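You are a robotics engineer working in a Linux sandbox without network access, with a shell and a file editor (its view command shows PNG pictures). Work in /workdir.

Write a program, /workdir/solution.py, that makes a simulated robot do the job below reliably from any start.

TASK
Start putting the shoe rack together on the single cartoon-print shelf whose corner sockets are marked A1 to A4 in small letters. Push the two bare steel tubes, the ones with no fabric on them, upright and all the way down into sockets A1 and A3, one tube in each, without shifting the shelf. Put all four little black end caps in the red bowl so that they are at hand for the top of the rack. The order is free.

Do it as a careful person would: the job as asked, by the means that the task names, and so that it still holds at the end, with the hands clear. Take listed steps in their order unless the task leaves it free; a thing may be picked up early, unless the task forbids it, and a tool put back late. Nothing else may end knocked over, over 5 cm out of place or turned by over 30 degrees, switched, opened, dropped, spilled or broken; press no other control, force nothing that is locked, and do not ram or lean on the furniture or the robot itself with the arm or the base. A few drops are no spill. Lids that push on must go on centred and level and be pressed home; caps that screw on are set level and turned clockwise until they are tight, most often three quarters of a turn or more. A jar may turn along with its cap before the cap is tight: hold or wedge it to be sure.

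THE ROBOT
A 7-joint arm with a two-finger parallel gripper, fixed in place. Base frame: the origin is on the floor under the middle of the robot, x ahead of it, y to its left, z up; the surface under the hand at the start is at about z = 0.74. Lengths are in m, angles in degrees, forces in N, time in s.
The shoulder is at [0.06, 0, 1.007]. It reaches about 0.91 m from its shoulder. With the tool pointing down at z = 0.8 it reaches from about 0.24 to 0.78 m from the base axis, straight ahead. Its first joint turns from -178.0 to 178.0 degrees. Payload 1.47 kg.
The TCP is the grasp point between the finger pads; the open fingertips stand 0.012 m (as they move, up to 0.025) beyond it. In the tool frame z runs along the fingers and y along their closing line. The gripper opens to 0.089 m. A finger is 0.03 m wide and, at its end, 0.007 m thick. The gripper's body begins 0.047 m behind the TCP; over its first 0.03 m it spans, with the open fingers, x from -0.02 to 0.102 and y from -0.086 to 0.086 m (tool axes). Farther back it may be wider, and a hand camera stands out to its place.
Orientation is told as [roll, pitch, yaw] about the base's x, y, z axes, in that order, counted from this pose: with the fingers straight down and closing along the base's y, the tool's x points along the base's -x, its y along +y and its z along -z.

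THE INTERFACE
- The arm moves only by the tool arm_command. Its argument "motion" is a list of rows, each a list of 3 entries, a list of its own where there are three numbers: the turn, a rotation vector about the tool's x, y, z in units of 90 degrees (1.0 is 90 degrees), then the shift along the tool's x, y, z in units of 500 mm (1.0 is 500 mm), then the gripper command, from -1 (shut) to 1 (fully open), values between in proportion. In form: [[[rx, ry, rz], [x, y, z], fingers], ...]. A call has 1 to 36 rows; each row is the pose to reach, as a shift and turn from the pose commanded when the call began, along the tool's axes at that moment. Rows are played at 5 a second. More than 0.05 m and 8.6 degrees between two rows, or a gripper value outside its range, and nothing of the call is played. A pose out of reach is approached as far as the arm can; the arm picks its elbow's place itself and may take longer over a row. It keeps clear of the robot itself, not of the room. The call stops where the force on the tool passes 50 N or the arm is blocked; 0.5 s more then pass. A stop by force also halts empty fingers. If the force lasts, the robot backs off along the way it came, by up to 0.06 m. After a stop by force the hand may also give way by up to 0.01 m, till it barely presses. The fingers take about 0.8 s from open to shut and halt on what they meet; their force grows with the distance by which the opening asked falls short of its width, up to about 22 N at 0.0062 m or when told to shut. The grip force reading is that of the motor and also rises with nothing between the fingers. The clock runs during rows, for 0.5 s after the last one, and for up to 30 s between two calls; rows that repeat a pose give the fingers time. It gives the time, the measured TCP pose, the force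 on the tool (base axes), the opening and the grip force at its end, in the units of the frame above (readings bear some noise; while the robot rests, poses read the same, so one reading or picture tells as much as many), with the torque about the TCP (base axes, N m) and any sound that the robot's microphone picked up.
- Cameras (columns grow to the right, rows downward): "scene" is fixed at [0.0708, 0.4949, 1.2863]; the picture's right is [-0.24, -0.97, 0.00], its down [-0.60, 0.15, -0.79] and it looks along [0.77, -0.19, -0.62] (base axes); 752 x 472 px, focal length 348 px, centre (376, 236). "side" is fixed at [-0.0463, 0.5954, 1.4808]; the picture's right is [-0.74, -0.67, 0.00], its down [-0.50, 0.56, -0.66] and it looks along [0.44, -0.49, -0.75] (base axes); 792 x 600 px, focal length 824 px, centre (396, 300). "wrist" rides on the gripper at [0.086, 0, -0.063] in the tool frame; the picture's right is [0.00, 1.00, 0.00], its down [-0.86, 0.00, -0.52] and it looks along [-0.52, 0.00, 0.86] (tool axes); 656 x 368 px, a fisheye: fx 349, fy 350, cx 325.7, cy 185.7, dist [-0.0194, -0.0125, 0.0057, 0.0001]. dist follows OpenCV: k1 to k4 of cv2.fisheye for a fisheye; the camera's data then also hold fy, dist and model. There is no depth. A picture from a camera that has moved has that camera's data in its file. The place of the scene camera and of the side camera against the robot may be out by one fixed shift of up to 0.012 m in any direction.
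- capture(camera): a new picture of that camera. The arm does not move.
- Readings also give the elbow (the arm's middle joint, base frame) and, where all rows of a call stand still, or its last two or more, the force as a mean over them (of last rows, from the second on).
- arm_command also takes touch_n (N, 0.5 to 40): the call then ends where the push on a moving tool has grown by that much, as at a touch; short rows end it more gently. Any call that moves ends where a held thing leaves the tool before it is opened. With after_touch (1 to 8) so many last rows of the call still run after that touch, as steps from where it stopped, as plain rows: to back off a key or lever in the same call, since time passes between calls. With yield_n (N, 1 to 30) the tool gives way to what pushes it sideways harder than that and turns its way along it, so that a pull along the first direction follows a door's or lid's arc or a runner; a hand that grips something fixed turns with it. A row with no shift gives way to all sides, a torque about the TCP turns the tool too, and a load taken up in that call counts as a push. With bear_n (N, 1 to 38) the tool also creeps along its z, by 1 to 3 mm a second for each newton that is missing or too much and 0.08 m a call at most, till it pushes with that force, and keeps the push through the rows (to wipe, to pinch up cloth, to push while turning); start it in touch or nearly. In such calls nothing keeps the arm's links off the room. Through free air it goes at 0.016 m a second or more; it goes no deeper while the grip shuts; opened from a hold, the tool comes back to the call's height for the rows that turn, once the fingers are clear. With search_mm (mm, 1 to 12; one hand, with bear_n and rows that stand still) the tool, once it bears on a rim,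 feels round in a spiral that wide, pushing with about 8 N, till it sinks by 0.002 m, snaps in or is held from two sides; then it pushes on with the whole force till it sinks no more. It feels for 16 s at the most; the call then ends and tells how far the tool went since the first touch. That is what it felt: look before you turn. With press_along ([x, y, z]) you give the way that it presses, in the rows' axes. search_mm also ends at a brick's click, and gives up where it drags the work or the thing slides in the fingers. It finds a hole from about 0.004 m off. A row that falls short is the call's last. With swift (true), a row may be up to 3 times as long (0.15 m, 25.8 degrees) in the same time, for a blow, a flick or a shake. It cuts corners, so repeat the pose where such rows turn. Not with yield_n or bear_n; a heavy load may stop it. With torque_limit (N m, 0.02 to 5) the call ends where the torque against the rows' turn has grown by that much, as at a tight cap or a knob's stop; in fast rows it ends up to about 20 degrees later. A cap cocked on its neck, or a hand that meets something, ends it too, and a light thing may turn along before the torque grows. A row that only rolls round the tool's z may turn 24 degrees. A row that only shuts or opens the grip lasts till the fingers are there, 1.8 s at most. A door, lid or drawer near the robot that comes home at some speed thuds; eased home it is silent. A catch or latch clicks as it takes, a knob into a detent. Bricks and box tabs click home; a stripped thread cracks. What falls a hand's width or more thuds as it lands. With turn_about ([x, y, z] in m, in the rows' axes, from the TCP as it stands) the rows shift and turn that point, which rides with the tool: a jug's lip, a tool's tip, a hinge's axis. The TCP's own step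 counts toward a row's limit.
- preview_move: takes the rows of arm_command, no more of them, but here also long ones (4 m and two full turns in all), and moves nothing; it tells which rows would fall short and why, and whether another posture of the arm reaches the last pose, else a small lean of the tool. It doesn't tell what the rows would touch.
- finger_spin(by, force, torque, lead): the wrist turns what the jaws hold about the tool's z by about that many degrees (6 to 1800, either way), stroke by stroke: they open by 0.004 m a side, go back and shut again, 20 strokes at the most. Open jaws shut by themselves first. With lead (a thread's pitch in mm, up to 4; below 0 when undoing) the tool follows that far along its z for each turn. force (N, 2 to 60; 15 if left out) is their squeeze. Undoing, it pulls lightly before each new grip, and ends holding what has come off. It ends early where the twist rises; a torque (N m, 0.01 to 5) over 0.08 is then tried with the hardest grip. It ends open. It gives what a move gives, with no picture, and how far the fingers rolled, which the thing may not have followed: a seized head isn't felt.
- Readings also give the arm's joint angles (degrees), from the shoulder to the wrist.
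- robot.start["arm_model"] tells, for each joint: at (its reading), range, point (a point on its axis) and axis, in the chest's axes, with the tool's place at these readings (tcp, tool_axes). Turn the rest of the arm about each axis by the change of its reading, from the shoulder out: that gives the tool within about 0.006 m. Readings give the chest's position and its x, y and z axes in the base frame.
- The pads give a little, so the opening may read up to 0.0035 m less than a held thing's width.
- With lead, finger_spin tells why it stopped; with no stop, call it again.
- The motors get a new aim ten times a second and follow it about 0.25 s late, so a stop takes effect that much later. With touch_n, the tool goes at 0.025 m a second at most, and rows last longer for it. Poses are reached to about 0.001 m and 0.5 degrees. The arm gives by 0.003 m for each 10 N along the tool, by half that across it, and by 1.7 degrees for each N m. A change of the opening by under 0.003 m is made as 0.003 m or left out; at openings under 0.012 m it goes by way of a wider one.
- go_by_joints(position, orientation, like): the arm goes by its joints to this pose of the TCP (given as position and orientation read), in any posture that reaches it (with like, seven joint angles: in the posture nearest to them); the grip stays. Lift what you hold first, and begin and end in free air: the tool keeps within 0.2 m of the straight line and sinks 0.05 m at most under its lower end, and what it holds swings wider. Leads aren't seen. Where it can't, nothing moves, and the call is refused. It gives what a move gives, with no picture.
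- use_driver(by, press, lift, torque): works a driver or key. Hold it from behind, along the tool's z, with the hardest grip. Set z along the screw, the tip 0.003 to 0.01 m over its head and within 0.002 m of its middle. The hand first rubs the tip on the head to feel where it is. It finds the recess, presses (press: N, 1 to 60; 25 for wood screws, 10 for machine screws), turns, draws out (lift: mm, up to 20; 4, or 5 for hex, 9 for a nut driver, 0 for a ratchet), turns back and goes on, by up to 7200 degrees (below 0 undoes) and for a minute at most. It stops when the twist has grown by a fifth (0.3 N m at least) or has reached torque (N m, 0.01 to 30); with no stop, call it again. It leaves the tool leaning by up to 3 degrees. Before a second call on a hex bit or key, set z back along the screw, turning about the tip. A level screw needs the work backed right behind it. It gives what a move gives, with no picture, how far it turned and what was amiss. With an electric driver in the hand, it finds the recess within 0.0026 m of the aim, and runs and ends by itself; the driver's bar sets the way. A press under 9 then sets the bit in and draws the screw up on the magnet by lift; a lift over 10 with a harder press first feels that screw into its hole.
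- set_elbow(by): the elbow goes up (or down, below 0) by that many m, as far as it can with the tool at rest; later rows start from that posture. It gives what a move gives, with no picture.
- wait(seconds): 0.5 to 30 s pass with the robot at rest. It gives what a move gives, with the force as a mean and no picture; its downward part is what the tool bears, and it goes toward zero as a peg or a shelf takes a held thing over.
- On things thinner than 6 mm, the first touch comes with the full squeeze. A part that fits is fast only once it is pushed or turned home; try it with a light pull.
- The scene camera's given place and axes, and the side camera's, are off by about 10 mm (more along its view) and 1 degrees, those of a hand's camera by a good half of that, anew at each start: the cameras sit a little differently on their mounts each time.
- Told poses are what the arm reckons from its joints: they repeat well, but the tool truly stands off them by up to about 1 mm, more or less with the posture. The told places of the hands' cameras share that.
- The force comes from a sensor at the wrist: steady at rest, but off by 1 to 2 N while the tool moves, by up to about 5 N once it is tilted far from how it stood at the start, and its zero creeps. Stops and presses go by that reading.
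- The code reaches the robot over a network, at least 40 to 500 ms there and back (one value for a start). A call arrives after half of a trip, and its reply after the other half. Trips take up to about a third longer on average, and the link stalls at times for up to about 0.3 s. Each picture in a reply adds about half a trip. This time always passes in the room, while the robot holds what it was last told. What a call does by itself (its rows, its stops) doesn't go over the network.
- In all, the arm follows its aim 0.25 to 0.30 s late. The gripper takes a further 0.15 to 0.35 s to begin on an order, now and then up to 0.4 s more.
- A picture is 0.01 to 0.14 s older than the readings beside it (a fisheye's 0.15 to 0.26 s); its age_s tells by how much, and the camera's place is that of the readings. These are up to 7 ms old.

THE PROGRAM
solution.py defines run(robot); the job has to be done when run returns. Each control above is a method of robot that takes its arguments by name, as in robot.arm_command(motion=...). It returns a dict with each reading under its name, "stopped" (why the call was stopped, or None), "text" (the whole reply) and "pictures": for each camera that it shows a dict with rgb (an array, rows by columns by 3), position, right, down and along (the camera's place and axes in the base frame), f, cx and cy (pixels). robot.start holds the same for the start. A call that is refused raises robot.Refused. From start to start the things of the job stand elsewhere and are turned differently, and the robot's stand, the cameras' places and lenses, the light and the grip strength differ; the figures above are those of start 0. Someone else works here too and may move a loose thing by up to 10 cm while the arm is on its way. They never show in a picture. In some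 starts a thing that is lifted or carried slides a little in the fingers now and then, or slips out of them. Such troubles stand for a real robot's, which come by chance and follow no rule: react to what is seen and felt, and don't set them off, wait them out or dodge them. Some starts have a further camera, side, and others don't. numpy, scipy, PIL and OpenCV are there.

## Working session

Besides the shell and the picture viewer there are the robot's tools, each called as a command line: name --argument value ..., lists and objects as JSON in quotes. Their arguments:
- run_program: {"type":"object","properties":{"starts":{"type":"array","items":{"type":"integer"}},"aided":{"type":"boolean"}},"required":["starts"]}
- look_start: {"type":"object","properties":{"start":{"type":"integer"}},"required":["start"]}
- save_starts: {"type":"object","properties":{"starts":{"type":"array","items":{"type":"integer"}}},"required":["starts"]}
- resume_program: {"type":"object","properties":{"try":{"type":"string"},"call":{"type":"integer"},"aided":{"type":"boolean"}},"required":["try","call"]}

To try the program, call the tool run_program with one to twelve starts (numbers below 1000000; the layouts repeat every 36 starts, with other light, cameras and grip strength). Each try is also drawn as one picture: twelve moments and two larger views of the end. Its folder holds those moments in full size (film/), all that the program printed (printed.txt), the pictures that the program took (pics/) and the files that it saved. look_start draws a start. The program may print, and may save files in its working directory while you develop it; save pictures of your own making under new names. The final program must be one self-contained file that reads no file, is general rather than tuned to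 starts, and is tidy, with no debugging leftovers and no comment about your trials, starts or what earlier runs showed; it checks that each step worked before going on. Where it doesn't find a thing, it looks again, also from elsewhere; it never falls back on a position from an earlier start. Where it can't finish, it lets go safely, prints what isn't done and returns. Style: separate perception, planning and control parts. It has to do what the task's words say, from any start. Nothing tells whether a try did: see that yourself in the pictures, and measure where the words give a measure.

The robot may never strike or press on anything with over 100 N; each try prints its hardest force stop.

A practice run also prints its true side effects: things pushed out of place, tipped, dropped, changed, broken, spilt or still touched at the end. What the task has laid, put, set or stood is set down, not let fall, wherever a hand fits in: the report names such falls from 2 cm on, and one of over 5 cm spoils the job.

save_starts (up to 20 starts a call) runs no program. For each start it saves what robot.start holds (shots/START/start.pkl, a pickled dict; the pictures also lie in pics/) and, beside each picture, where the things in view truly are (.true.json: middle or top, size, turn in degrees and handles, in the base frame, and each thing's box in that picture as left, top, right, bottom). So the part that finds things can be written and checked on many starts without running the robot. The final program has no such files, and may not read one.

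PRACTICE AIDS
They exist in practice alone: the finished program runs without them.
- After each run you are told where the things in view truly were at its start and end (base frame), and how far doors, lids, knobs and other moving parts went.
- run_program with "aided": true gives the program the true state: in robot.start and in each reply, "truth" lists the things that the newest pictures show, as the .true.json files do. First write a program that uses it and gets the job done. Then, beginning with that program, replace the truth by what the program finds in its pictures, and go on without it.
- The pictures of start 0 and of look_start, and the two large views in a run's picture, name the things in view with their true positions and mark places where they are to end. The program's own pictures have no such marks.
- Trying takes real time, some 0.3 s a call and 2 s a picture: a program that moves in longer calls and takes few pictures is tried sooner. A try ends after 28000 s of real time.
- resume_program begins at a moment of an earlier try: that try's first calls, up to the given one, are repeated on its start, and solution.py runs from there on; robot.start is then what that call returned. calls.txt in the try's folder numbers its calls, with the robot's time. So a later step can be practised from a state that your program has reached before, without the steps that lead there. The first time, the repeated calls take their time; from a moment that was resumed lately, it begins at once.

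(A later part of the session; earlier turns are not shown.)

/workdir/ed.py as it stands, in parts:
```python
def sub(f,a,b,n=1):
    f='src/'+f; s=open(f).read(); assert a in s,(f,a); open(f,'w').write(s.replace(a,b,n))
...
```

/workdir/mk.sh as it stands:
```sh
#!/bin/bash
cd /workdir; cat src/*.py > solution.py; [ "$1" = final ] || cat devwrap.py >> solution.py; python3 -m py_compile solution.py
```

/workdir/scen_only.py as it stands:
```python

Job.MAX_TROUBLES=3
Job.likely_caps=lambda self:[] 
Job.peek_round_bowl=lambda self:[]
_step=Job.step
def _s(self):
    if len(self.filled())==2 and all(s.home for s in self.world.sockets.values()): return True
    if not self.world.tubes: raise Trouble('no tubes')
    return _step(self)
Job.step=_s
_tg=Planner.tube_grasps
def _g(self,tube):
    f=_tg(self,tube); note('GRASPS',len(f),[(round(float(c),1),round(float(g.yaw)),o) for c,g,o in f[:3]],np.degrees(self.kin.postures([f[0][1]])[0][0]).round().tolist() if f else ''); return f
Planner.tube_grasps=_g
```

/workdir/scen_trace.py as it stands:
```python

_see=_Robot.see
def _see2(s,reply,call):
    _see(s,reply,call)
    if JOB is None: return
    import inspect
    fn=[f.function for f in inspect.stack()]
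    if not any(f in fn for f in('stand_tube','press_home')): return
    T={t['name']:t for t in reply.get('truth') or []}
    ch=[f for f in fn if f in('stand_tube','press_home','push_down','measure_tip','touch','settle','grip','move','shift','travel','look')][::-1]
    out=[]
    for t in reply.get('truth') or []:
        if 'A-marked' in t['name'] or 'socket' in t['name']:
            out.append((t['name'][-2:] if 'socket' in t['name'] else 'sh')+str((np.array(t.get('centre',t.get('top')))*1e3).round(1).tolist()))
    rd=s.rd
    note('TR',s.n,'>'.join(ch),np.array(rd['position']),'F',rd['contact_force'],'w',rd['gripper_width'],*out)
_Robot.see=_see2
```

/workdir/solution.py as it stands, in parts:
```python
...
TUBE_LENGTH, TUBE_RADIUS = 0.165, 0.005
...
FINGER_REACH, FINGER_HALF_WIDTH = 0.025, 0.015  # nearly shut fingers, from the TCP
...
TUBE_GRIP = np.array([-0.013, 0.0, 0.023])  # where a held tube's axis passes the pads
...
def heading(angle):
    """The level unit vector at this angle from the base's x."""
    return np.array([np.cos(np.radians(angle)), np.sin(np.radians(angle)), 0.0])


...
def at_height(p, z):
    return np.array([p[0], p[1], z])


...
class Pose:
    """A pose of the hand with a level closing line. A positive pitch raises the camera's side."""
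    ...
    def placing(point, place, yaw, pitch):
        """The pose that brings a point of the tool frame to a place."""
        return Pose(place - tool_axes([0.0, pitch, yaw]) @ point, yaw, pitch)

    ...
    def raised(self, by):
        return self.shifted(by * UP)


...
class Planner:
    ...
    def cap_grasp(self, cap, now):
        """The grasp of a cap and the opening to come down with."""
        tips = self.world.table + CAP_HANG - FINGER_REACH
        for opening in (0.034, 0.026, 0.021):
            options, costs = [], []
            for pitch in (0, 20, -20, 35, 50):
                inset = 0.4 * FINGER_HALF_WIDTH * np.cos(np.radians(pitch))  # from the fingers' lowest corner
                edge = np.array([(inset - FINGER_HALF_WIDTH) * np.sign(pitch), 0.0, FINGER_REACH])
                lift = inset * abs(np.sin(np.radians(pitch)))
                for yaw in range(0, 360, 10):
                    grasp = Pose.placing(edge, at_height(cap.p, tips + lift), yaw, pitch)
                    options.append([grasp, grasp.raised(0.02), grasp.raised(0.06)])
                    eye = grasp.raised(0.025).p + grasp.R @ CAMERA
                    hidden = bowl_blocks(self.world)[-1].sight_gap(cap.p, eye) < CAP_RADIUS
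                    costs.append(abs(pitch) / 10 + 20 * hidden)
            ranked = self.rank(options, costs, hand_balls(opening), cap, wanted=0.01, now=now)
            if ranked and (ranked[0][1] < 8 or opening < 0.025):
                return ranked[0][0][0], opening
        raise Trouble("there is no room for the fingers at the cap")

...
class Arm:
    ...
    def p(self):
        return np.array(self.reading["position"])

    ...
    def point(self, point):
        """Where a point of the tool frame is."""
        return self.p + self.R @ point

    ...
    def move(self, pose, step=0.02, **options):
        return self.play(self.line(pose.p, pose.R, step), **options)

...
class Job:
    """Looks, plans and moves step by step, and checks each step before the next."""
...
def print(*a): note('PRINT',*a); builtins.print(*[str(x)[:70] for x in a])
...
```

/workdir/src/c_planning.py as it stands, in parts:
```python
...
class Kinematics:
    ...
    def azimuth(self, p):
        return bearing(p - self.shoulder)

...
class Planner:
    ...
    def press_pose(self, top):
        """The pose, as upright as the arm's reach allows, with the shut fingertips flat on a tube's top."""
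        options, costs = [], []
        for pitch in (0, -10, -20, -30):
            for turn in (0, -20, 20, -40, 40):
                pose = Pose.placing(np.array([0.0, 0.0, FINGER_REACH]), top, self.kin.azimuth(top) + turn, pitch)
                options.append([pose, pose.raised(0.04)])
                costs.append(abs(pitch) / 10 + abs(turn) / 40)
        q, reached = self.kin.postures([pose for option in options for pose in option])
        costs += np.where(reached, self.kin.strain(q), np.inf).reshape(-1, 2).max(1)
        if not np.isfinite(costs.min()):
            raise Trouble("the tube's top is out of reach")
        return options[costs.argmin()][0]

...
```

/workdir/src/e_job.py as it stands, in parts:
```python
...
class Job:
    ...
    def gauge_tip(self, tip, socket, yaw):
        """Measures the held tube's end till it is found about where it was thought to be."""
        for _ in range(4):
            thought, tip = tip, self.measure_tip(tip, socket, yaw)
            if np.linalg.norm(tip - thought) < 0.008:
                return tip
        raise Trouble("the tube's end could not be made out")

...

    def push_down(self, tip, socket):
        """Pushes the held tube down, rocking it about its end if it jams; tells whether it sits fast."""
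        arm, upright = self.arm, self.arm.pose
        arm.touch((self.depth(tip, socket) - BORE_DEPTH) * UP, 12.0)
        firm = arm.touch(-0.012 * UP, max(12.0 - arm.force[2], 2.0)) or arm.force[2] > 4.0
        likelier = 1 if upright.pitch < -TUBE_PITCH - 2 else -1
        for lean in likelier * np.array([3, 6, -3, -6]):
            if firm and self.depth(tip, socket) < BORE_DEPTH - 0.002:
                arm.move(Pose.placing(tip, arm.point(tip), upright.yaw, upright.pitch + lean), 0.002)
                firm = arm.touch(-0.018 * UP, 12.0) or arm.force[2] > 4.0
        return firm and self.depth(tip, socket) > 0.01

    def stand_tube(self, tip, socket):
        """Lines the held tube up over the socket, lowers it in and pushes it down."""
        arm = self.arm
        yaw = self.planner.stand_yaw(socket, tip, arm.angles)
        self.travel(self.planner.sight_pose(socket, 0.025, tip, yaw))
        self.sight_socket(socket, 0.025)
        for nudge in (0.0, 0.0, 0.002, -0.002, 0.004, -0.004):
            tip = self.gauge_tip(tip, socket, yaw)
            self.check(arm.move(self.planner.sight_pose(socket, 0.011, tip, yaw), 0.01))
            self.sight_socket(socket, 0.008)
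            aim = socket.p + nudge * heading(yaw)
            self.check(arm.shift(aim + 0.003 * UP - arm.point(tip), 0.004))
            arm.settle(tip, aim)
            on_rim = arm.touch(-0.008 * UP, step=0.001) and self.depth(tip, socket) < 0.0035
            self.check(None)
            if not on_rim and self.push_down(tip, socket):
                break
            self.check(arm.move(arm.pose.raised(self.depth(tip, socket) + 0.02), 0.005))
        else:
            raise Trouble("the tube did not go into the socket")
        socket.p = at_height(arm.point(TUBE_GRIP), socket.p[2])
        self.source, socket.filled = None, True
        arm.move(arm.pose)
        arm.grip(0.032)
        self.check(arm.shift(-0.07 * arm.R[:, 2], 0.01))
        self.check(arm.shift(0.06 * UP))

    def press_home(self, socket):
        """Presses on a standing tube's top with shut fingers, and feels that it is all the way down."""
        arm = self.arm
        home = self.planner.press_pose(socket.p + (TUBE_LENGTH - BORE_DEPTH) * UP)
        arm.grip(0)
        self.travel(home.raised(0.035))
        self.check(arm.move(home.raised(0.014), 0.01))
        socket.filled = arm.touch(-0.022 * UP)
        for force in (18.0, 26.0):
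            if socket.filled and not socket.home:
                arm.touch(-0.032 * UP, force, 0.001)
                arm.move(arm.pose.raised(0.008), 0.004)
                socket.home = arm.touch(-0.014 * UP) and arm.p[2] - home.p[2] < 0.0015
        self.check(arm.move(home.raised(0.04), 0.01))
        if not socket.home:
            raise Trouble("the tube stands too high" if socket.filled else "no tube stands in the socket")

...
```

View /workdir/view/a.png

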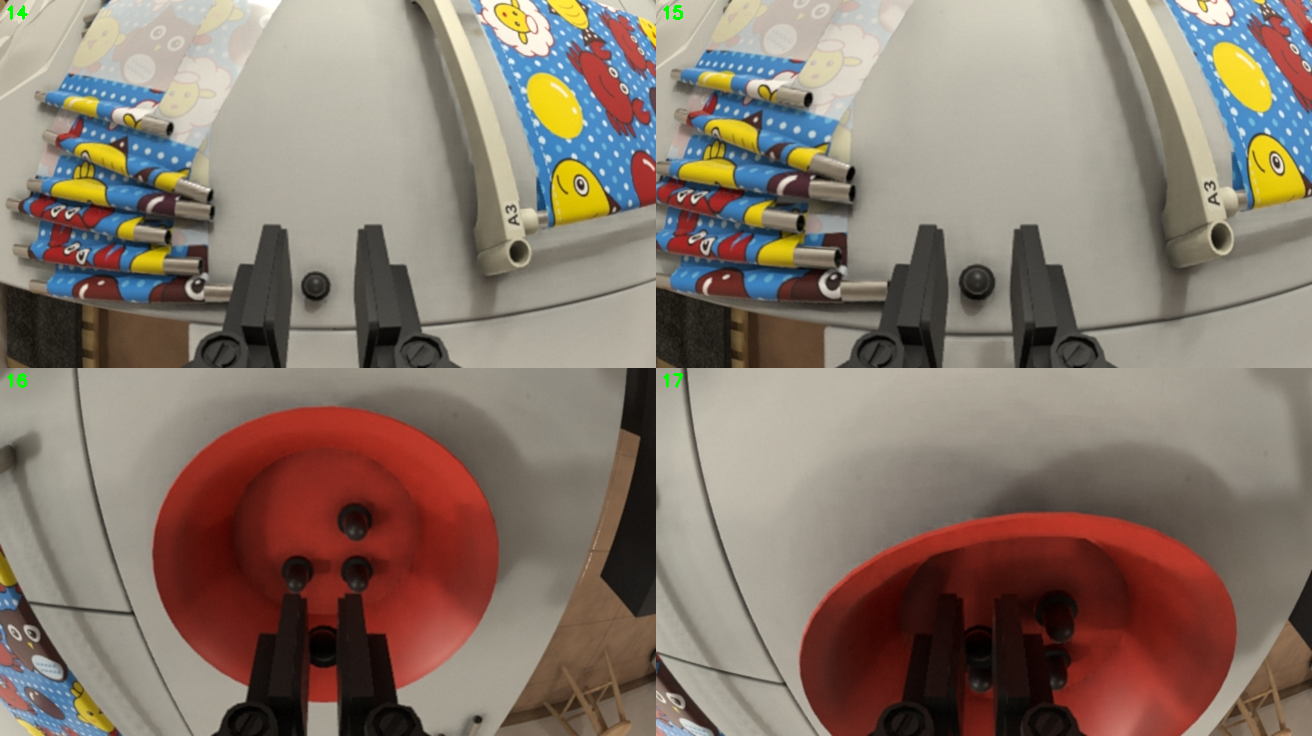

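```bash
cd /workdir && ./mk.sh && python3 - <<'E'
s=open('solution.py').read()
s=s.replace("for pitch in (0, 20, -20, 35, 50):","for pitch in [(50,35,-20,20)[len(self.world.stowed)%4]]:")
s+='''
Job.MAX_TROUBLES=4
Job.choose_tubes=lambda self,found:None
Job.undone=lambda self:['caps'] if self.world.caps_missing else []
'''
open('solution.py','w').write(s)
E
python3 -m py_compile solution.py && echo ok
```

```text
ok
```

run_program --starts '[1012,1009,1014,1021]' --aided true

```text
start 1012: the program ran to its end; ended at 245 s after 163 calls; force stops 0; side effects: none; picture: runs/049_start1012/film.png
truly, at the start (base frame, m): short steel tube middle [0.327, 0.421, 0.745], turned 88.0 degrees; socket marked A1 top [0.62, 0.084, 0.76], turned 5.0 degrees; short steel tube middle [0.29, 0.396, 0.745], turned -85.0 degrees; socket marked A3 top [0.583, 0.506, 0.76], turned 5.0 degrees; end cap middle [0.469, 0.371, 0.748], turned -124.0 degrees; plastic bowl middle [0.425, 0.145, 0.764], turned -175.0 degrees; end cap middle [0.407, 0.361, 0.748], turned -102.0 degrees; end cap middle [0.545, 0.524, 0.748], turned -175.0 degrees; end cap middle [0.394, 0.476, 0.748], turned 36.0 degrees; A-marked shoe rack shelf middle [0.715, 0.305, 0.759], turned 5.0 degrees
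truly, at the end (base frame, m): short steel tube middle [0.327, 0.421, 0.745], turned 88.0 degrees; socket marked A1 top [0.62, 0.084, 0.76], turned 5.0 degrees; short steel tube middle [0.29, 0.396, 0.745], turned -85.0 degrees; socket marked A3 top [0.583, 0.506, 0.76], turned 5.0 degrees; end cap middle [0.412, 0.116, 0.752], turned -125.0 degrees; plastic bowl middle [0.426, 0.145, 0.764], turned -175.0 degrees; end cap middle [0.439, 0.114, 0.752], turned -127.0 degrees; end cap middle [0.412, 0.17, 0.752], turned 107.0 degrees; end cap middle [0.439, 0.169, 0.752], turned -24.0 degrees; A-marked shoe rack shelf middle [0.715, 0.305, 0.759], turned 5.0 degrees
Done: the tubes stand in A1 and A3 and the caps are in the bowl.

start 1009: the program ran to its end; ended at 309 s after 208 calls; force stops 0; side effects: none; picture: runs/049_start1009/film.png
truly, at the start (base frame, m): short steel tube middle [0.375, 0.34, 0.745], turned 55.0 degrees; socket marked A1 top [0.626, 0.392, 0.76], turned 50.0 degrees; short steel tube middle [0.346, 0.174, 0.745], turned 133.0 degrees; socket marked A3 top [0.302, 0.664, 0.76], turned 50.0 degrees; end cap middle [0.261, 0.471, 0.748], turned 133.0 degrees; plastic bowl middle [0.63, 0.195, 0.764], turned -180.0 degrees; end cap middle [0.234, 0.36, 0.748], turned -106.0 degrees; end cap middle [0.315, 0.569, 0.748], turned 113.0 degrees; end cap middle [0.216, 0.488, 0.748], turned -48.0 degrees
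truly, at the end (base frame, m): short steel tube middle [0.375, 0.34, 0.745], turned 55.0 degrees; socket marked A1 top [0.626, 0.392, 0.76], turned 50.0 degrees; short steel tube middle [0.346, 0.174, 0.745], turned 133.0 degrees; socket marked A3 top [0.302, 0.664, 0.76], turned 50.0 degrees; end cap middle [0.618, 0.169, 0.752], turned 109.0 degrees; plastic bowl middle [0.63, 0.195, 0.764], turned -180.0 degrees; end cap middle [0.646, 0.167, 0.752], turned -165.0 degrees; end cap middle [0.644, 0.219, 0.752], turned 49.0 degrees; end cap middle [0.617, 0.198, 0.752], turned -119.0 degrees; empty fabric panel middle [0.996, 0.136, 0.744], its own corners [[0.859, 0.124, 0.74], [0.917, 0.026, 0.741], [1.128, 0.153, 0.74], [1.07, 0.25, 0.74]], 100% lying open
Looking again, as no cap shows at its place.
Done: the tubes stand in A1 and A3 and the caps are in the bowl.

start 1014: the program ran to its end; ended at 437 s after 223 calls; force stops 0; side effects: none; picture: runs/049_start1014/film.png
truly, at the start (base frame, m): short steel tube middle [0.521, 0.453, 0.745], turned -77.0 degrees; socket marked A1 top [0.62, 0.084, 0.76], turned 5.0 degrees; short steel tube middle [0.378, 0.314, 0.745], turned 76.0 degrees; socket marked A3 top [0.583, 0.506, 0.76], turned 5.0 degrees; end cap middle [0.466, 0.413, 0.748], turned -101.0 degrees; plastic bowl middle [0.417, 0.085, 0.764], turned -26.0 degrees; end cap middle [0.32, 0.389, 0.748], turned 31.0 degrees; end cap middle [0.465, 0.564, 0.748], turned 112.0 degrees; end cap middle [0.335, 0.537, 0.748], turned -126.0 degrees
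truly, at the end (base frame, m): short steel tube middle [0.521, 0.453, 0.745], turned -77.0 degrees; socket marked A1 top [0.62, 0.084, 0.76], turned 5.0 degrees; short steel tube middle [0.378, 0.314, 0.745], turned 76.0 degrees; socket marked A3 top [0.583, 0.506, 0.76], turned 5.0 degrees; end cap middle [0.404, 0.055, 0.752], turned -101.0 degrees; plastic bowl middle [0.417, 0.085, 0.764], turned -26.0 degrees; end cap middle [0.431, 0.058, 0.752], turned -17.0 degrees; end cap middle [0.402, 0.09, 0.752], turned 92.0 degrees; end cap middle [0.431, 0.108, 0.752], turned 168.0 degrees; A-marked shoe rack shelf middle [0.715, 0.305, 0.759], turned 5.0 degrees
Looking again, as the cap has moved.
Done: the tubes stand in A1 and A3 and the caps are in the bowl.

start 1021: the program ran to its end; ended at 280 s after 168 calls; force stops 0; side effects: none; picture: runs/049_start1021/film.png
truly, at the start (base frame, m): short steel tube middle [0.38, 0.352, 0.745], turned -2.0 degrees; socket marked A1 top [0.67, 0.034, 0.76], turned 5.0 degrees; short steel tube middle [0.445, 0.155, 0.745], turned -159.0 degrees; socket marked A3 top [0.633, 0.456, 0.76], turned 5.0 degrees; end cap middle [0.514, 0.376, 0.748], turned -32.0 degrees; plastic bowl middle [0.509, -0.037, 0.764], turned 109.0 degrees; end cap middle [0.37, 0.314, 0.748], turned 135.0 degrees; end cap middle [0.471, 0.509, 0.748], turned -32.0 degrees; end cap middle [0.425, 0.502, 0.748], turned -94.0 degrees
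truly, at the end (base frame, m): short steel tube middle [0.38, 0.352, 0.745], turned -2.0 degrees; socket marked A1 top [0.67, 0.034, 0.76], turned 5.0 degrees; short steel tube middle [0.445, 0.155, 0.745], turned -159.0 degrees; socket marked A3 top [0.633, 0.456, 0.76], turned 5.0 degrees; end cap middle [0.494, -0.067, 0.752], turned -33.0 degrees; plastic bowl middle [0.509, -0.037, 0.764], turned 109.0 degrees; end cap middle [0.521, -0.066, 0.752], turned 105.0 degrees; end cap middle [0.495, -0.034, 0.752], turned -76.0 degrees; end cap middle [0.525, -0.015, 0.752], turned -174.0 degrees; empty fabric panel middle [0.75, -0.408, 0.744], its own corners [[0.645, -0.32, 0.74], [0.616, -0.43, 0.741], [0.855, -0.49, 0.74], [0.884, -0.381, 0.74]], 100% lying open
Done: the tubes stand in A1 and A3 and the caps are in the bowl.
```

```bash
cd /workdir && for s in 1009 1014; do echo == $s; grep -E "locate_cap|MOVED end|PRINT|touch" runs/049_start$s/log.txt | cut -c1-130; done; ./mk.sh && cat scen_trace.py >> solution.py
```

```text
== 1009
[85 v10] locate_cap [2. 1. 0.] err [-0.7  0.1]
[88 v11] locate_cap [0. 0. 0.] err [-0.7  0.1]
[92 v11] touch 2.0000 True from 0.7880 to 0.7673 F [0.0, 1.1, 0.5] w 0.0339
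[116 v12] touch 2.0000 True from 0.8042 to 0.7788 F [-0.3, 0.6, 0.8] w 0.0104
[119 v13] MOVED end cap [645. 167. 752.] call 78 arm_command [644.6 183.1 843.7]
[129 v14] locate_cap [3. 3. 0.] err [-0.7  1.1]
[132 v15] locate_cap [ 1. -1.  0.] err [0.3 0.1]
[134 v15] MOVED end cap [292. 533. 748.] call 89 arm_command [264.1 466.2 768.5]
[137 v15] touch 2.0000 True from 0.7897 to 0.7685 F [-0.2, 1.0, 0.5] w 0.0344
[157 v16] touch 2.0000 True from 0.8024 to 0.7792 F [-0.6, 1.0, 0.8] w 0.0104
[160 v17] MOVED end cap [617. 169. 752.] call 106 arm_command [616.  182.9 844.1]
[169 v18] locate_cap [1. 2. 0.] err [-2.7  0.1]
[171 v19] locate_cap [-2.  1.  0.] err [-4.7  1.1]
[176 v19] touch 2.0000 True from 0.7892 to 0.7682 F [-0.2, 1.1, 1.0] w 0.0344
[193 v20] touch 2.0000 True from 0.8008 to 0.7784 F [0.0, 1.1, 1.0] w 0.0104
[196 v21] MOVED end cap [644. 219. 752.] call 134 arm_command [644.6 211.5 843.9]
[205 v22] locate_cap None
[205 v22] PRINT Looking again, as no cap shows at its place.
[274 v31] locate_cap [1. 3. 0.] err [-1.7  0.1]
[277 v32] locate_cap [1. 0. 0.] err [-0.7  0.1]
[282 v32] touch 2.0000 True from 0.7897 to 0.7680 F [-0.6, 0.5, 0.8] w 0.0336
[301 v33] touch 2.0000 True from 0.8002 to 0.7768 F [-0.4, 0.7, 0.8] w 0.0104
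[304 v34] MOVED end cap [617. 198. 752.] call 205 arm_command [616.7 210.9 841.7]
[309 v35] PRINT Done: the tubes stand in A1 and A3 and the caps are in the bowl.
== 1014
[125 v12] locate_cap [0. 2. 0.] err [ 0.9 -0.7]
[130 v13] locate_cap [0. 0. 0.] err [ 0.9 -0.7]
[135 v13] touch 2.0000 True from 0.7884 to 0.7678 F [-0.4, -0.3, 0.8] w 0.0336
[164 v14] touch 2.0000 True from 0.8039 to 0.7807 F [-0.9, -0.2, 0.9] w 0.0102
[168 v15] MOVED end cap [431.  57. 752.] call 85 arm_command [431.9  71.8 846. ]
[178 v16] locate_cap [1. 3. 0.] err [-0.1  0.3]
[178 v16] MOVED end cap [451. 340. 748.] call 91 arm_command [466.8 407.2 798.1]
[183 v17] locate_cap None
[183 v17] PRINT Looking again, as the cap has moved.
[288 v28] locate_cap [0. 2. 0.] err [-0.9 -0.1]
[292 v29] locate_cap [1. 0. 0.] err [ 0.1 -0.1]
[298 v29] touch 2.0000 True from 0.7898 to 0.7692 F [-1.0, -0.1, 1.2] w 0.0336
[323 v30] touch 2.0000 True from 0.8020 to 0.7794 F [-0.5, -0.1, 1.3] w 0.0102
[328 v31] MOVED end cap [404.  54. 752.] call 164 arm_command [403.   71.8 844.3]
[340 v32] locate_cap [1. 3. 0.] err [ 0.1 -0.1]
[344 v33] locate_cap [-2.  1.  0.] err [-1.9  0.9]
[350 v33] touch 2.0000 True from 0.7891 to 0.7687 F [-0.8, -0.2, 0.9] w 0.0339
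[376 v34] touch 2.0000 True from 0.8007 to 0.7777 F [-0.8, -0.4, 0.9] w 0.0102
[380 v35] MOVED end cap [431. 108. 752.] call 192 arm_command [431.4  99.4 843.1]
[392 v36] locate_cap [1. 2. 0.] err [ 0.1 -0.1]
[396 v37] locate_cap [0. 0. 0.] err [ 0.1 -0.1]
[402 v37] touch 2.0000 True from 0.7896 to 0.7686 F [-0.8, -0.4, 1.1] w 0.0339
[426 v38] touch 2.0000 True from 0.8001 to 0.7765 F [-0.4, -0.1, 0.9] w 0.0102
[431 v39] MOVED end cap [402.  90. 752.] call 220 arm_command [402.9  99.2 841.8]
[436 v40] PRINT Done: the tubes stand in A1 and A3 and the caps are in the bowl.
```

resume_program --try "046_start1016" --call 172 --aided true

```text
start 1016: the program ran to its end; ended at 878 s after 377 calls; force stops 0; side effects: none; picture: runs/050_start1016/film.png
truly, at the start (base frame, m): short steel tube middle [0.482, 0.312, 0.745], turned -160.0 degrees; socket marked A1 top [0.62, 0.084, 0.76], turned 5.0 degrees; short steel tube middle [0.327, 0.217, 0.745], turned 8.0 degrees; socket marked A3 top [0.583, 0.506, 0.76], turned 5.0 degrees; end cap middle [0.407, 0.391, 0.748], turned 147.0 degrees; plastic bowl middle [0.454, -0.048, 0.764], turned 168.0 degrees; end cap middle [0.323, 0.279, 0.748], turned -66.0 degrees; end cap middle [0.415, 0.485, 0.748], turned 176.0 degrees; end cap middle [0.356, 0.462, 0.748], turned -102.0 degrees
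truly, at the end (base frame, m): short steel tube middle [0.617, 0.091, 0.842], turned 68.0 degrees; socket marked A1 top [0.617, 0.091, 0.76], turned 4.0 degrees; short steel tube middle [0.589, 0.514, 0.842], turned -135.0 degrees; socket marked A3 top [0.589, 0.513, 0.76], turned 4.0 degrees; end cap middle [0.44, -0.061, 0.752], turned 87.0 degrees; plastic bowl middle [0.454, -0.048, 0.764], turned 168.0 degrees; end cap middle [0.469, -0.062, 0.752], turned -126.0 degrees; end cap middle [0.441, -0.033, 0.752], turned 116.0 degrees; end cap middle [0.472, -0.033, 0.752], turned -173.0 degrees; empty fabric panel middle [0.7, -0.358, 0.744], its own corners [[0.595, -0.27, 0.74], [0.566, -0.38, 0.741], [0.805, -0.44, 0.74], [0.834, -0.331, 0.74]], 100% lying open; B-marked shoe rack shelf middle [0.886, -0.065, 0.835], turned -82.0 degrees; C-marked shoe rack shelf middle [0.884, -0.05, 0.797], turned -82.0 degrees; D-marked shoe rack shelf middle [0.886, -0.065, 0.759], turned -82.0 degrees
Looking again, as the tube stands too high.
Looking again, as the tube stands too high.
Looking again, as the tube stands too high.
Done: the tubes stand in A1 and A3 and the caps are in the bowl.
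```

```bash
cd /workdir && grep -vE "TR .*(look|settle|travel)|likeliest|locate_bowl|caps_in|read_mark" runs/050_start1016/log.txt | sed -e 's/stand_tube/ST/; s/press_home/PH/; s/measure_tip/MT/; s/push_down/PD/; s/\.0,/,/g; s/, 760.0//g; s/ sh\[.*//' | cut -c1-170 | grep -vE "TR .*(move|grip) " | head -110
```

```text
[308 v8] camera_place [ 85.9  -1.1 -65.6]
[320 v9] locate_socket 0.9097 [-1.2  2.4  0. ] err [0.3 0.5]
[326 v10] locate_socket 0.9170 [5.4 2.4 0. ] err [-0.4  0.2]
[360 v12] locate_tube 0.4048 [4.9 1.9 0. ] 0.0000 err [-2.5  1.7]
[360 v12] locate_tube 0.3959 [6.5 1.8 0. ] -1.0000 err [-0.8  1.7]
[365 v13] locate_tube 0.3531 [-3.6  2.3  0. ] 0.0000 err [-1.9  1.1]
[365 v13] locate_tube 0.3881 [-0.4  0.6  0. ] 0.0000 err [ 1.3 -0.5]
[374 v14] locate_tube 0.4632 [1.6 0.6 0. ] 0.0000 err [-0.9  2.3]
[378 v15] locate_tube 0.5125 [-1.4 -1.3  0. ] 0.0000 err [-2.3  1. ]
[382 v15] touch 2.0000 True from 0.7810 to 0.7692 F [-0.1, -0.1, 1.1] w 0.0324
[393 v16] locate_socket 0.6266 [4.2 1.5 0. ] err [3.8 1.7]
[401 v19] sight_tip 0.6061 [329.9 117.1] [328.4 114.9]
[403 v19] TR 94 ST>MT>touch>shift [596.9 505.9 855.3] F [0.2, -0.1, 0.3] w 0.0100 A1[620, 84] A3[583, 506]
[407 v19] touch 2.0000 True from 0.8680 to 0.8553 F [0.2, -0.1, 0.3] w 0.0100
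[408 v20] point_at_level [35.3  0.7 74.8] -43.0134 c [-20.9  -0.1  14.5] true c [-19.4  -1.9  13.4] tilt 91 foot 0.778
[408 v20] TR 97 ST>MT>shift [596.7 505.8 867. ] F [-0.2, -0.4, -0.4] w 0.0100 A1[620, 84] A3[583, 506]
[412 v21] locate_socket 0.7408 [0.3 0.6 0. ] err [4.1 2.3]
[412 v21] TR 101 ST>shift [562.6 502.9 859.5] F [-0.2, -0.2, -0.2] w 0.0100 A1[620, 84] A3[583, 506]
[415 v21] TR 102 ST>touch>shift [562.7 503.5 851.5] F [-0.3, -0.4, -0.2] w 0.0100 A1[620, 84] A3[583, 506]
[417 v21] touch 2.0000 False from 0.8595 to 0.8515 F [-0.3, -0.4, -0.2] w 0.0100
[417 v21] TR 103 ST>PD>touch>shift [563.2 504.  844.1] F [-0.2, -0.4, 4.9] w 0.0100 A1[620, 84] A3[583, 506]
[419 v21] touch 12.0000 False from 0.8515 to 0.8441 F [-0.2, -0.4, 4.9] w 0.0100
[419 v21] TR 104 ST>PD>touch>shift [564.3 505.5 841.4] F [-0.2, -0.4, -0.3] w 0.0100 A1[620, 85] A3[584, 507]
[421 v21] touch 7.1000 True from 0.8441 to 0.8414 F [-0.2, -0.4, -0.3] w 0.0100
[422 v21] TR 106 ST>PD>touch>shift [562.7 505.4 839.7] F [0.4, -0.7, 1.1] w 0.0100 A1[619, 85] A3[584, 507]
[424 v21] touch 12.0000 True from 0.8407 to 0.8397 F [0.4, -0.7, 1.1] w 0.0100
[426 v21] TR 108 ST>PD>touch>shift [559.7 505.7 830.7] F [-1.4, -3.4, 13.1] w 0.0100 A1[619, 86] A3[582, 507]
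[428 v21] touch 12.0000 False from 0.8386 to 0.8307 F [-1.4, -3.4, 13.1] w 0.0100
[428 v21] PUSH True depth 22.9 pitch -49.2000
[428 v21] MOVED A-marked  [714. 307. 759.] call 109 arm_command [558.5 505.2 830.8]
[429 v21] MOVED short ste [582. 508. 842.] call 110 arm_command [558.4 505.3 830.9]
[431 v21] TR 111 ST>shift [507.2 497.3 877.4] F [-0.1, -0.2, 0.1] w 0.0320 A1[619, 86] A3[582, 507]
[433 v21] TR 112 ST>shift [508.  497.4 937.1] F [-0.2, -0.4, -0.1] w 0.0320 A1[619, 86] A3[582, 507]
[434 v21] HOME 0.9485 -20
[444 v21] TR 119 PH>touch>shift [577.8 506.4 951.2] F [-0.2, -0.9, 1.1] w 0.0000 A1[619, 86] A3[582, 507]
[447 v21] touch 2.0000 True from 0.9620 to 0.9512 F [-0.2, -0.9, 1.1] w 0.0000
[447 v21] TR 120 PH>touch>shift [579.  507.5 951.1] F [-0.4, -0.8, 2.1] w 0.0000 A1[619, 86] A3[582, 508]
[452 v21] touch 18.0000 True from 0.9512 to 0.9511 F [-0.4, -0.8, 2.1] w 0.0000
[453 v21] TR 122 PH>touch>shift [578.7 506.3 951.6] F [-0.3, -0.8, 0.9] w 0.0000 A1[619, 86] A3[582, 508]
[455 v21] touch 2.0000 True from 0.9584 to 0.9516 F [-0.3, -0.8, 0.9] w 0.0000
[455 v21] MOVED short ste [584. 510. 842.] call 123 arm_command [581.7 510.2 951.6]
[455 v21] TR 123 PH>touch>shift [581.7 510.2 951.6] F [-0.4, -1.3, 2.8] w 0.0000 A1[618, 87] A3[583, 509]
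[462 v21] touch 26.0000 True from 0.9516 to 0.9516 F [-0.4, -1.3, 2.8] w 0.0000
[463 v21] TR 125 PH>touch>shift [582.6 510.1 952.7] F [-0.2, -1.1, 0.9] w 0.0000 A1[618, 87] A3[583, 509]
[465 v21] touch 2.0000 True from 0.9585 to 0.9527 F [-0.2, -1.1, 0.9] w 0.0000
[466 v21] PRINT Looking again, as the tube stands too high.
[515 v30] camera_place [ 86.2  -0.9 -65.8]
[545 v32] locate_tube 0.3565 [-2.1  1.8  0. ] 0.0000 err [-0.3  1.2]
[545 v32] locate_tube 0.3542 [0.9 1.6 0. ] -1.0000 err [2.7 1. ]
[553 v33] locate_tube 0.3950 [0.2 0.7 0. ] 0.0000 err [-0.1  1.9]
[556 v34] locate_tube 0.5116 [-1.  -0.9  0. ] 0.0000 err [-1.   1.1]
[560 v34] touch 2.0000 True from 0.7810 to 0.7688 F [-0.1, -0.3, 1.2] w 0.0316
[572 v35] locate_socket 0.7136 [0.3 2.4 0. ] err [ 2.6 -0.1]
[580 v38] sight_tip 0.6714 [327.5  74.8] [328.   74.6]
[582 v38] TR 206 ST>MT>touch>shift [633.7 103.2 876.5] F [0.6, -0.3, 0.2] w 0.0100 A1[618, 87] A3[583, 509]
[586 v38] touch 2.0000 True from 0.8892 to 0.8765 F [0.6, -0.3, 0.2] w 0.0100
[587 v39] point_at_level [50.7 -0.2 89.4] -43.8263 c [-6.4 -0.  29.8] true c [-4.9 -1.3 28.9] tilt 91 foot 0.778
[587 v39] TR 209 ST>MT>shift [633.3 102.8 887.6] F [0.6, -0.3, -1.0] w 0.0100 A1[618, 87] A3[583, 509]
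[591 v40] locate_socket 0.7866 [0.  0.3 0. ] err [2.6 0.2]
[591 v40] TR 213 ST>shift [599.9 100.  879.9] F [0.2, -0.1, -0.8] w 0.0100 A1[618, 87] A3[583, 509]
[598 v40] TR 220 ST>touch>shift [599.5 100.1 872.7] F [0.3, -0.2, -0.7] w 0.0100 A1[618, 87] A3[583, 509]
[600 v40] touch 2.0000 False from 0.8799 to 0.8727 F [0.3, -0.2, -0.7] w 0.0100
[600 v40] TR 221 ST>PD>touch>shift [600.1 100.5 863.1] F [0.6, -0.3, 4.6] w 0.0100 A1[618, 87] A3[583, 509]
[602 v40] touch 12.0000 False from 0.8727 to 0.8631 F [0.6, -0.3, 4.6] w 0.0100
[602 v40] TR 222 ST>PD>touch>shift [600.2 100.6 859.9] F [-0.8, 0, 2.0] w 0.0100 A1[619, 87] A3[583, 509]
[604 v40] touch 7.4000 True from 0.8631 to 0.8599 F [-0.8, 0, 2.0] w 0.0100
[604 v40] PUSH True depth 17.5 pitch -44.3000
[605 v40] MOVED short ste [619.  87. 844.] call 224 arm_command [599.4 100.2 860.3]
[607 v40] TR 225 ST>shift [557.7 123.2 910.9] F [0.5, -0.3, -0.6] w 0.0320 A1[619, 87] A3[583, 509]
[609 v40] TR 226 ST>shift [558.1 123.6 971.4] F [0.4, -0.3, -0.8] w 0.0320 A1[619, 87] A3[583, 509]
[610 v40] HOME 0.9500 0
[616 v40] TR 231 PH>touch>shift [622.5  87.7 951.9] F [-0.2, -0.4, 0.8] w 0.0000 A1[619, 87] A3[583, 509]
[619 v40] touch 2.0000 True from 0.9639 to 0.9519 F [-0.2, -0.4, 0.8] w 0.0000
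[619 v40] MOVED short ste [621.  87. 842.] call 232 arm_command [625.   88.5 950.3]
[619 v40] TR 232 PH>touch>shift [625.   88.5 950.3] F [-0.7, -0.6, 1.9] w 0.0000 A1[619, 87] A3[583, 509]
[623 v40] touch 18.0000 True from 0.9519 to 0.9503 F [-0.7, -0.6, 1.9] w 0.0000
[624 v40] TR 234 PH>touch>shift [625.2  88.7 950.6] F [-0.2, -0.4, 1.0] w 0.0000 A1[619, 87] A3[583, 509]
[626 v40] touch 2.0000 True from 0.9581 to 0.9506 F [-0.2, -0.4, 1.0] w 0.0000
[627 v40] HOME 0.9485 -20
[633 v40] TR 241 PH>touch>shift [577.7 506.9 950.6] F [-0.4, -0.6, 1.0] w 0.0000 A1[619, 87] A3[583, 509]
[635 v40] touch 2.0000 True from 0.9619 to 0.9506 F [-0.4, -0.6, 1.0] w 0.0000
[635 v40] MOVED short ste [619.  88. 842.] call 242 arm_command [579.2 508.7 950.7]
[635 v40] TR 242 PH>touch>shift [579.2 508.7 950.7] F [-0.6, -0.8, 1.7] w 0.0000 A1[619, 87] A3[584, 509]
[641 v40] touch 18.0000 True from 0.9506 to 0.9507 F [-0.6, -0.8, 1.7] w 0.0000
[642 v40] TR 244 PH>touch>shift [580.1 508.9 951.3] F [-0.4, -0.6, 1.0] w 0.0000 A1[619, 87] A3[584, 509]
[644 v40] touch 2.0000 True from 0.9576 to 0.9513 F [-0.4, -0.6, 1.0] w 0.0000
[644 v40] MOVED short ste [586. 512. 842.] call 245 arm_command [582.9 513.3 951.3]
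[644 v40] TR 245 PH>touch>shift [582.9 513.3 951.3] F [-0.1, -1.1, 2.7] w 0.0000 A1[618, 88] A3[585, 510]
[651 v40] touch 26.0000 True from 0.9513 to 0.9513 F [-0.1, -1.1, 2.7] w 0.0000
[651 v40] MOVED A-marked  [715. 309. 759.] call 246 arm_command [583.4 513.3 956.8]
[652 v40] TR 247 PH>touch>shift [583.6 513.4 952.8] F [-0.3, -0.8, 1.0] w 0.0000 A1[618, 89] A3[586, 511]
[654 v40] touch 2.0000 True from 0.9568 to 0.9528 F [-0.3, -0.8, 1.0] w 0.0000
[656 v40] PRINT Looking again, as the tube stands too high.
[700 v48] camera_place [ 86.2  -0.9 -65.8]
[710 v49] HOME 0.9485 -20
[744 v49] TR 302 PH>touch>shift [577.9 506.9 949.5] F [-0.2, -0.4, 0.9] w 0.0000 A1[618, 89] A3[586, 511]
[746 v49] touch 2.0000 True from 0.9621 to 0.9495 F [-0.2, -0.4, 0.9] w 0.0000
[746 v49] MOVED short ste [618.  90. 842.] call 303 arm_command [579.6 508.4 949.4]
[746 v49] TR 303 PH>touch>shift [579.6 508.4 949.4] F [-0.1, -0.6, 1.6] w 0.0000 A1[618, 90] A3[586, 511]
[751 v49] touch 18.0000 True from 0.9495 to 0.9494 F [-0.1, -0.6, 1.6] w 0.0000
[753 v49] TR 305 PH>touch>shift [579.8 509.3 950.1] F [-0.1, -0.3, 0.8] w 0.0000 A1[618, 90] A3[586, 511]
[754 v49] touch 2.0000 True from 0.9563 to 0.9501 F [-0.1, -0.3, 0.8] w 0.0000
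[754 v49] MOVED short ste [589. 514. 842.] call 306 arm_command [583.3 513.1 949.8]
[754 v49] TR 306 PH>touch>shift [583.3 513.1 949.8] F [-0.2, -0.6, 2.6] w 0.0000 A1[617, 91] A3[587, 513]
[762 v49] touch 26.0000 True from 0.9501 to 0.9498 F [-0.2, -0.6, 2.6] w 0.0000
[763 v49] TR 308 PH>touch>shift [583.6 512.9 951.5] F [-0.1, -0.2, 0.8] w 0.0000 A1[617, 91] A3[588, 513]
[764 v49] touch 2.0000 True from 0.9565 to 0.9515 F [-0.1, -0.2, 0.8] w 0.0000
[766 v49] PRINT Looking again, as the tube stands too high.
[815 v58] camera_place [ 86.3  -0.9 -65.8]
[824 v59] HOME 0.9485 -20
```

```bash
cd /workdir && python3 - <<'E'
from ed import *
sub('c_planning.py',"""        \"\"\"The pose, as upright as the arm's reach allows, with the shut fingertips flat on a tube's top.\"\"\"
        options, costs = [], []
        for pitch in (0, -10, -20, -30):
            for turn in (0, -20, 20, -40, 40):
                pose = Pose.placing(np.array([0.0, 0.0, FINGER_REACH]), top, self.kin.azimuth(top) + turn, pitch)
""","""        \"\"\"The pose, as upright as the arm's reach allows, with the shut fingertips on a tube's top.

        Leaning fingertips meet the near side of its rim, and are set to do so close to their low edge.
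        \"\"\"
        options, costs = [], []
        for pitch in (0, -10, -20, -30):
            contact = np.array([FINGER_HALF_WIDTH - 0.004 if pitch else TUBE_RADIUS, 0.0, FINGER_REACH])
            for turn in (0, -20, 20, -40, 40):
                yaw = self.kin.azimuth(top) + turn
                pose = Pose.placing(contact, top - TUBE_RADIUS * heading(yaw), yaw, pitch)
""")
sub('e_job.py',"""        socket.p = at_height(arm.point(TUBE_GRIP), socket.p[2])
        self.source, socket.filled = None, True
        arm.move(arm.pose)
""","""        self.source, socket.filled = None, True
        arm.move(arm.pose)
        socket.p = at_height(arm.point(TUBE_GRIP), socket.p[2])
""")
sub('e_job.py',"arm.move(arm.pose.raised(0.008), 0.004)","arm.move(home.raised(arm.p[2] - home.p[2] + 0.008), 0.004)")
E
./mk.sh && cat scen_only.py >> solution.py && cat > press_summ.py <<'E'
import sys,glob,re
for r in sorted(glob.glob(f'runs/{sys.argv[1]}_start*')):
    out=[];home=None
    for l in open(r+'/log.txt'):
        w=l.split()
        if 'PUSH' in l: out.append(f'| d{w[5]}'); home=None
        if 'HOME' in l: home=float(w[3]); out.append(f'p{w[4]}:')
        elif 'PRINT L' in l or 'PRINT N' in l: out.append(l.split('PRINT')[1].strip())
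        elif ' touch ' in l and home:
            z=float(w[8])
            if z>.9: out.append(f'{float(w[3]):.0f}N {(z-home)*1e3:+.1f}')
    print(r[5:],*out)
E
```

```text
(no output)
```

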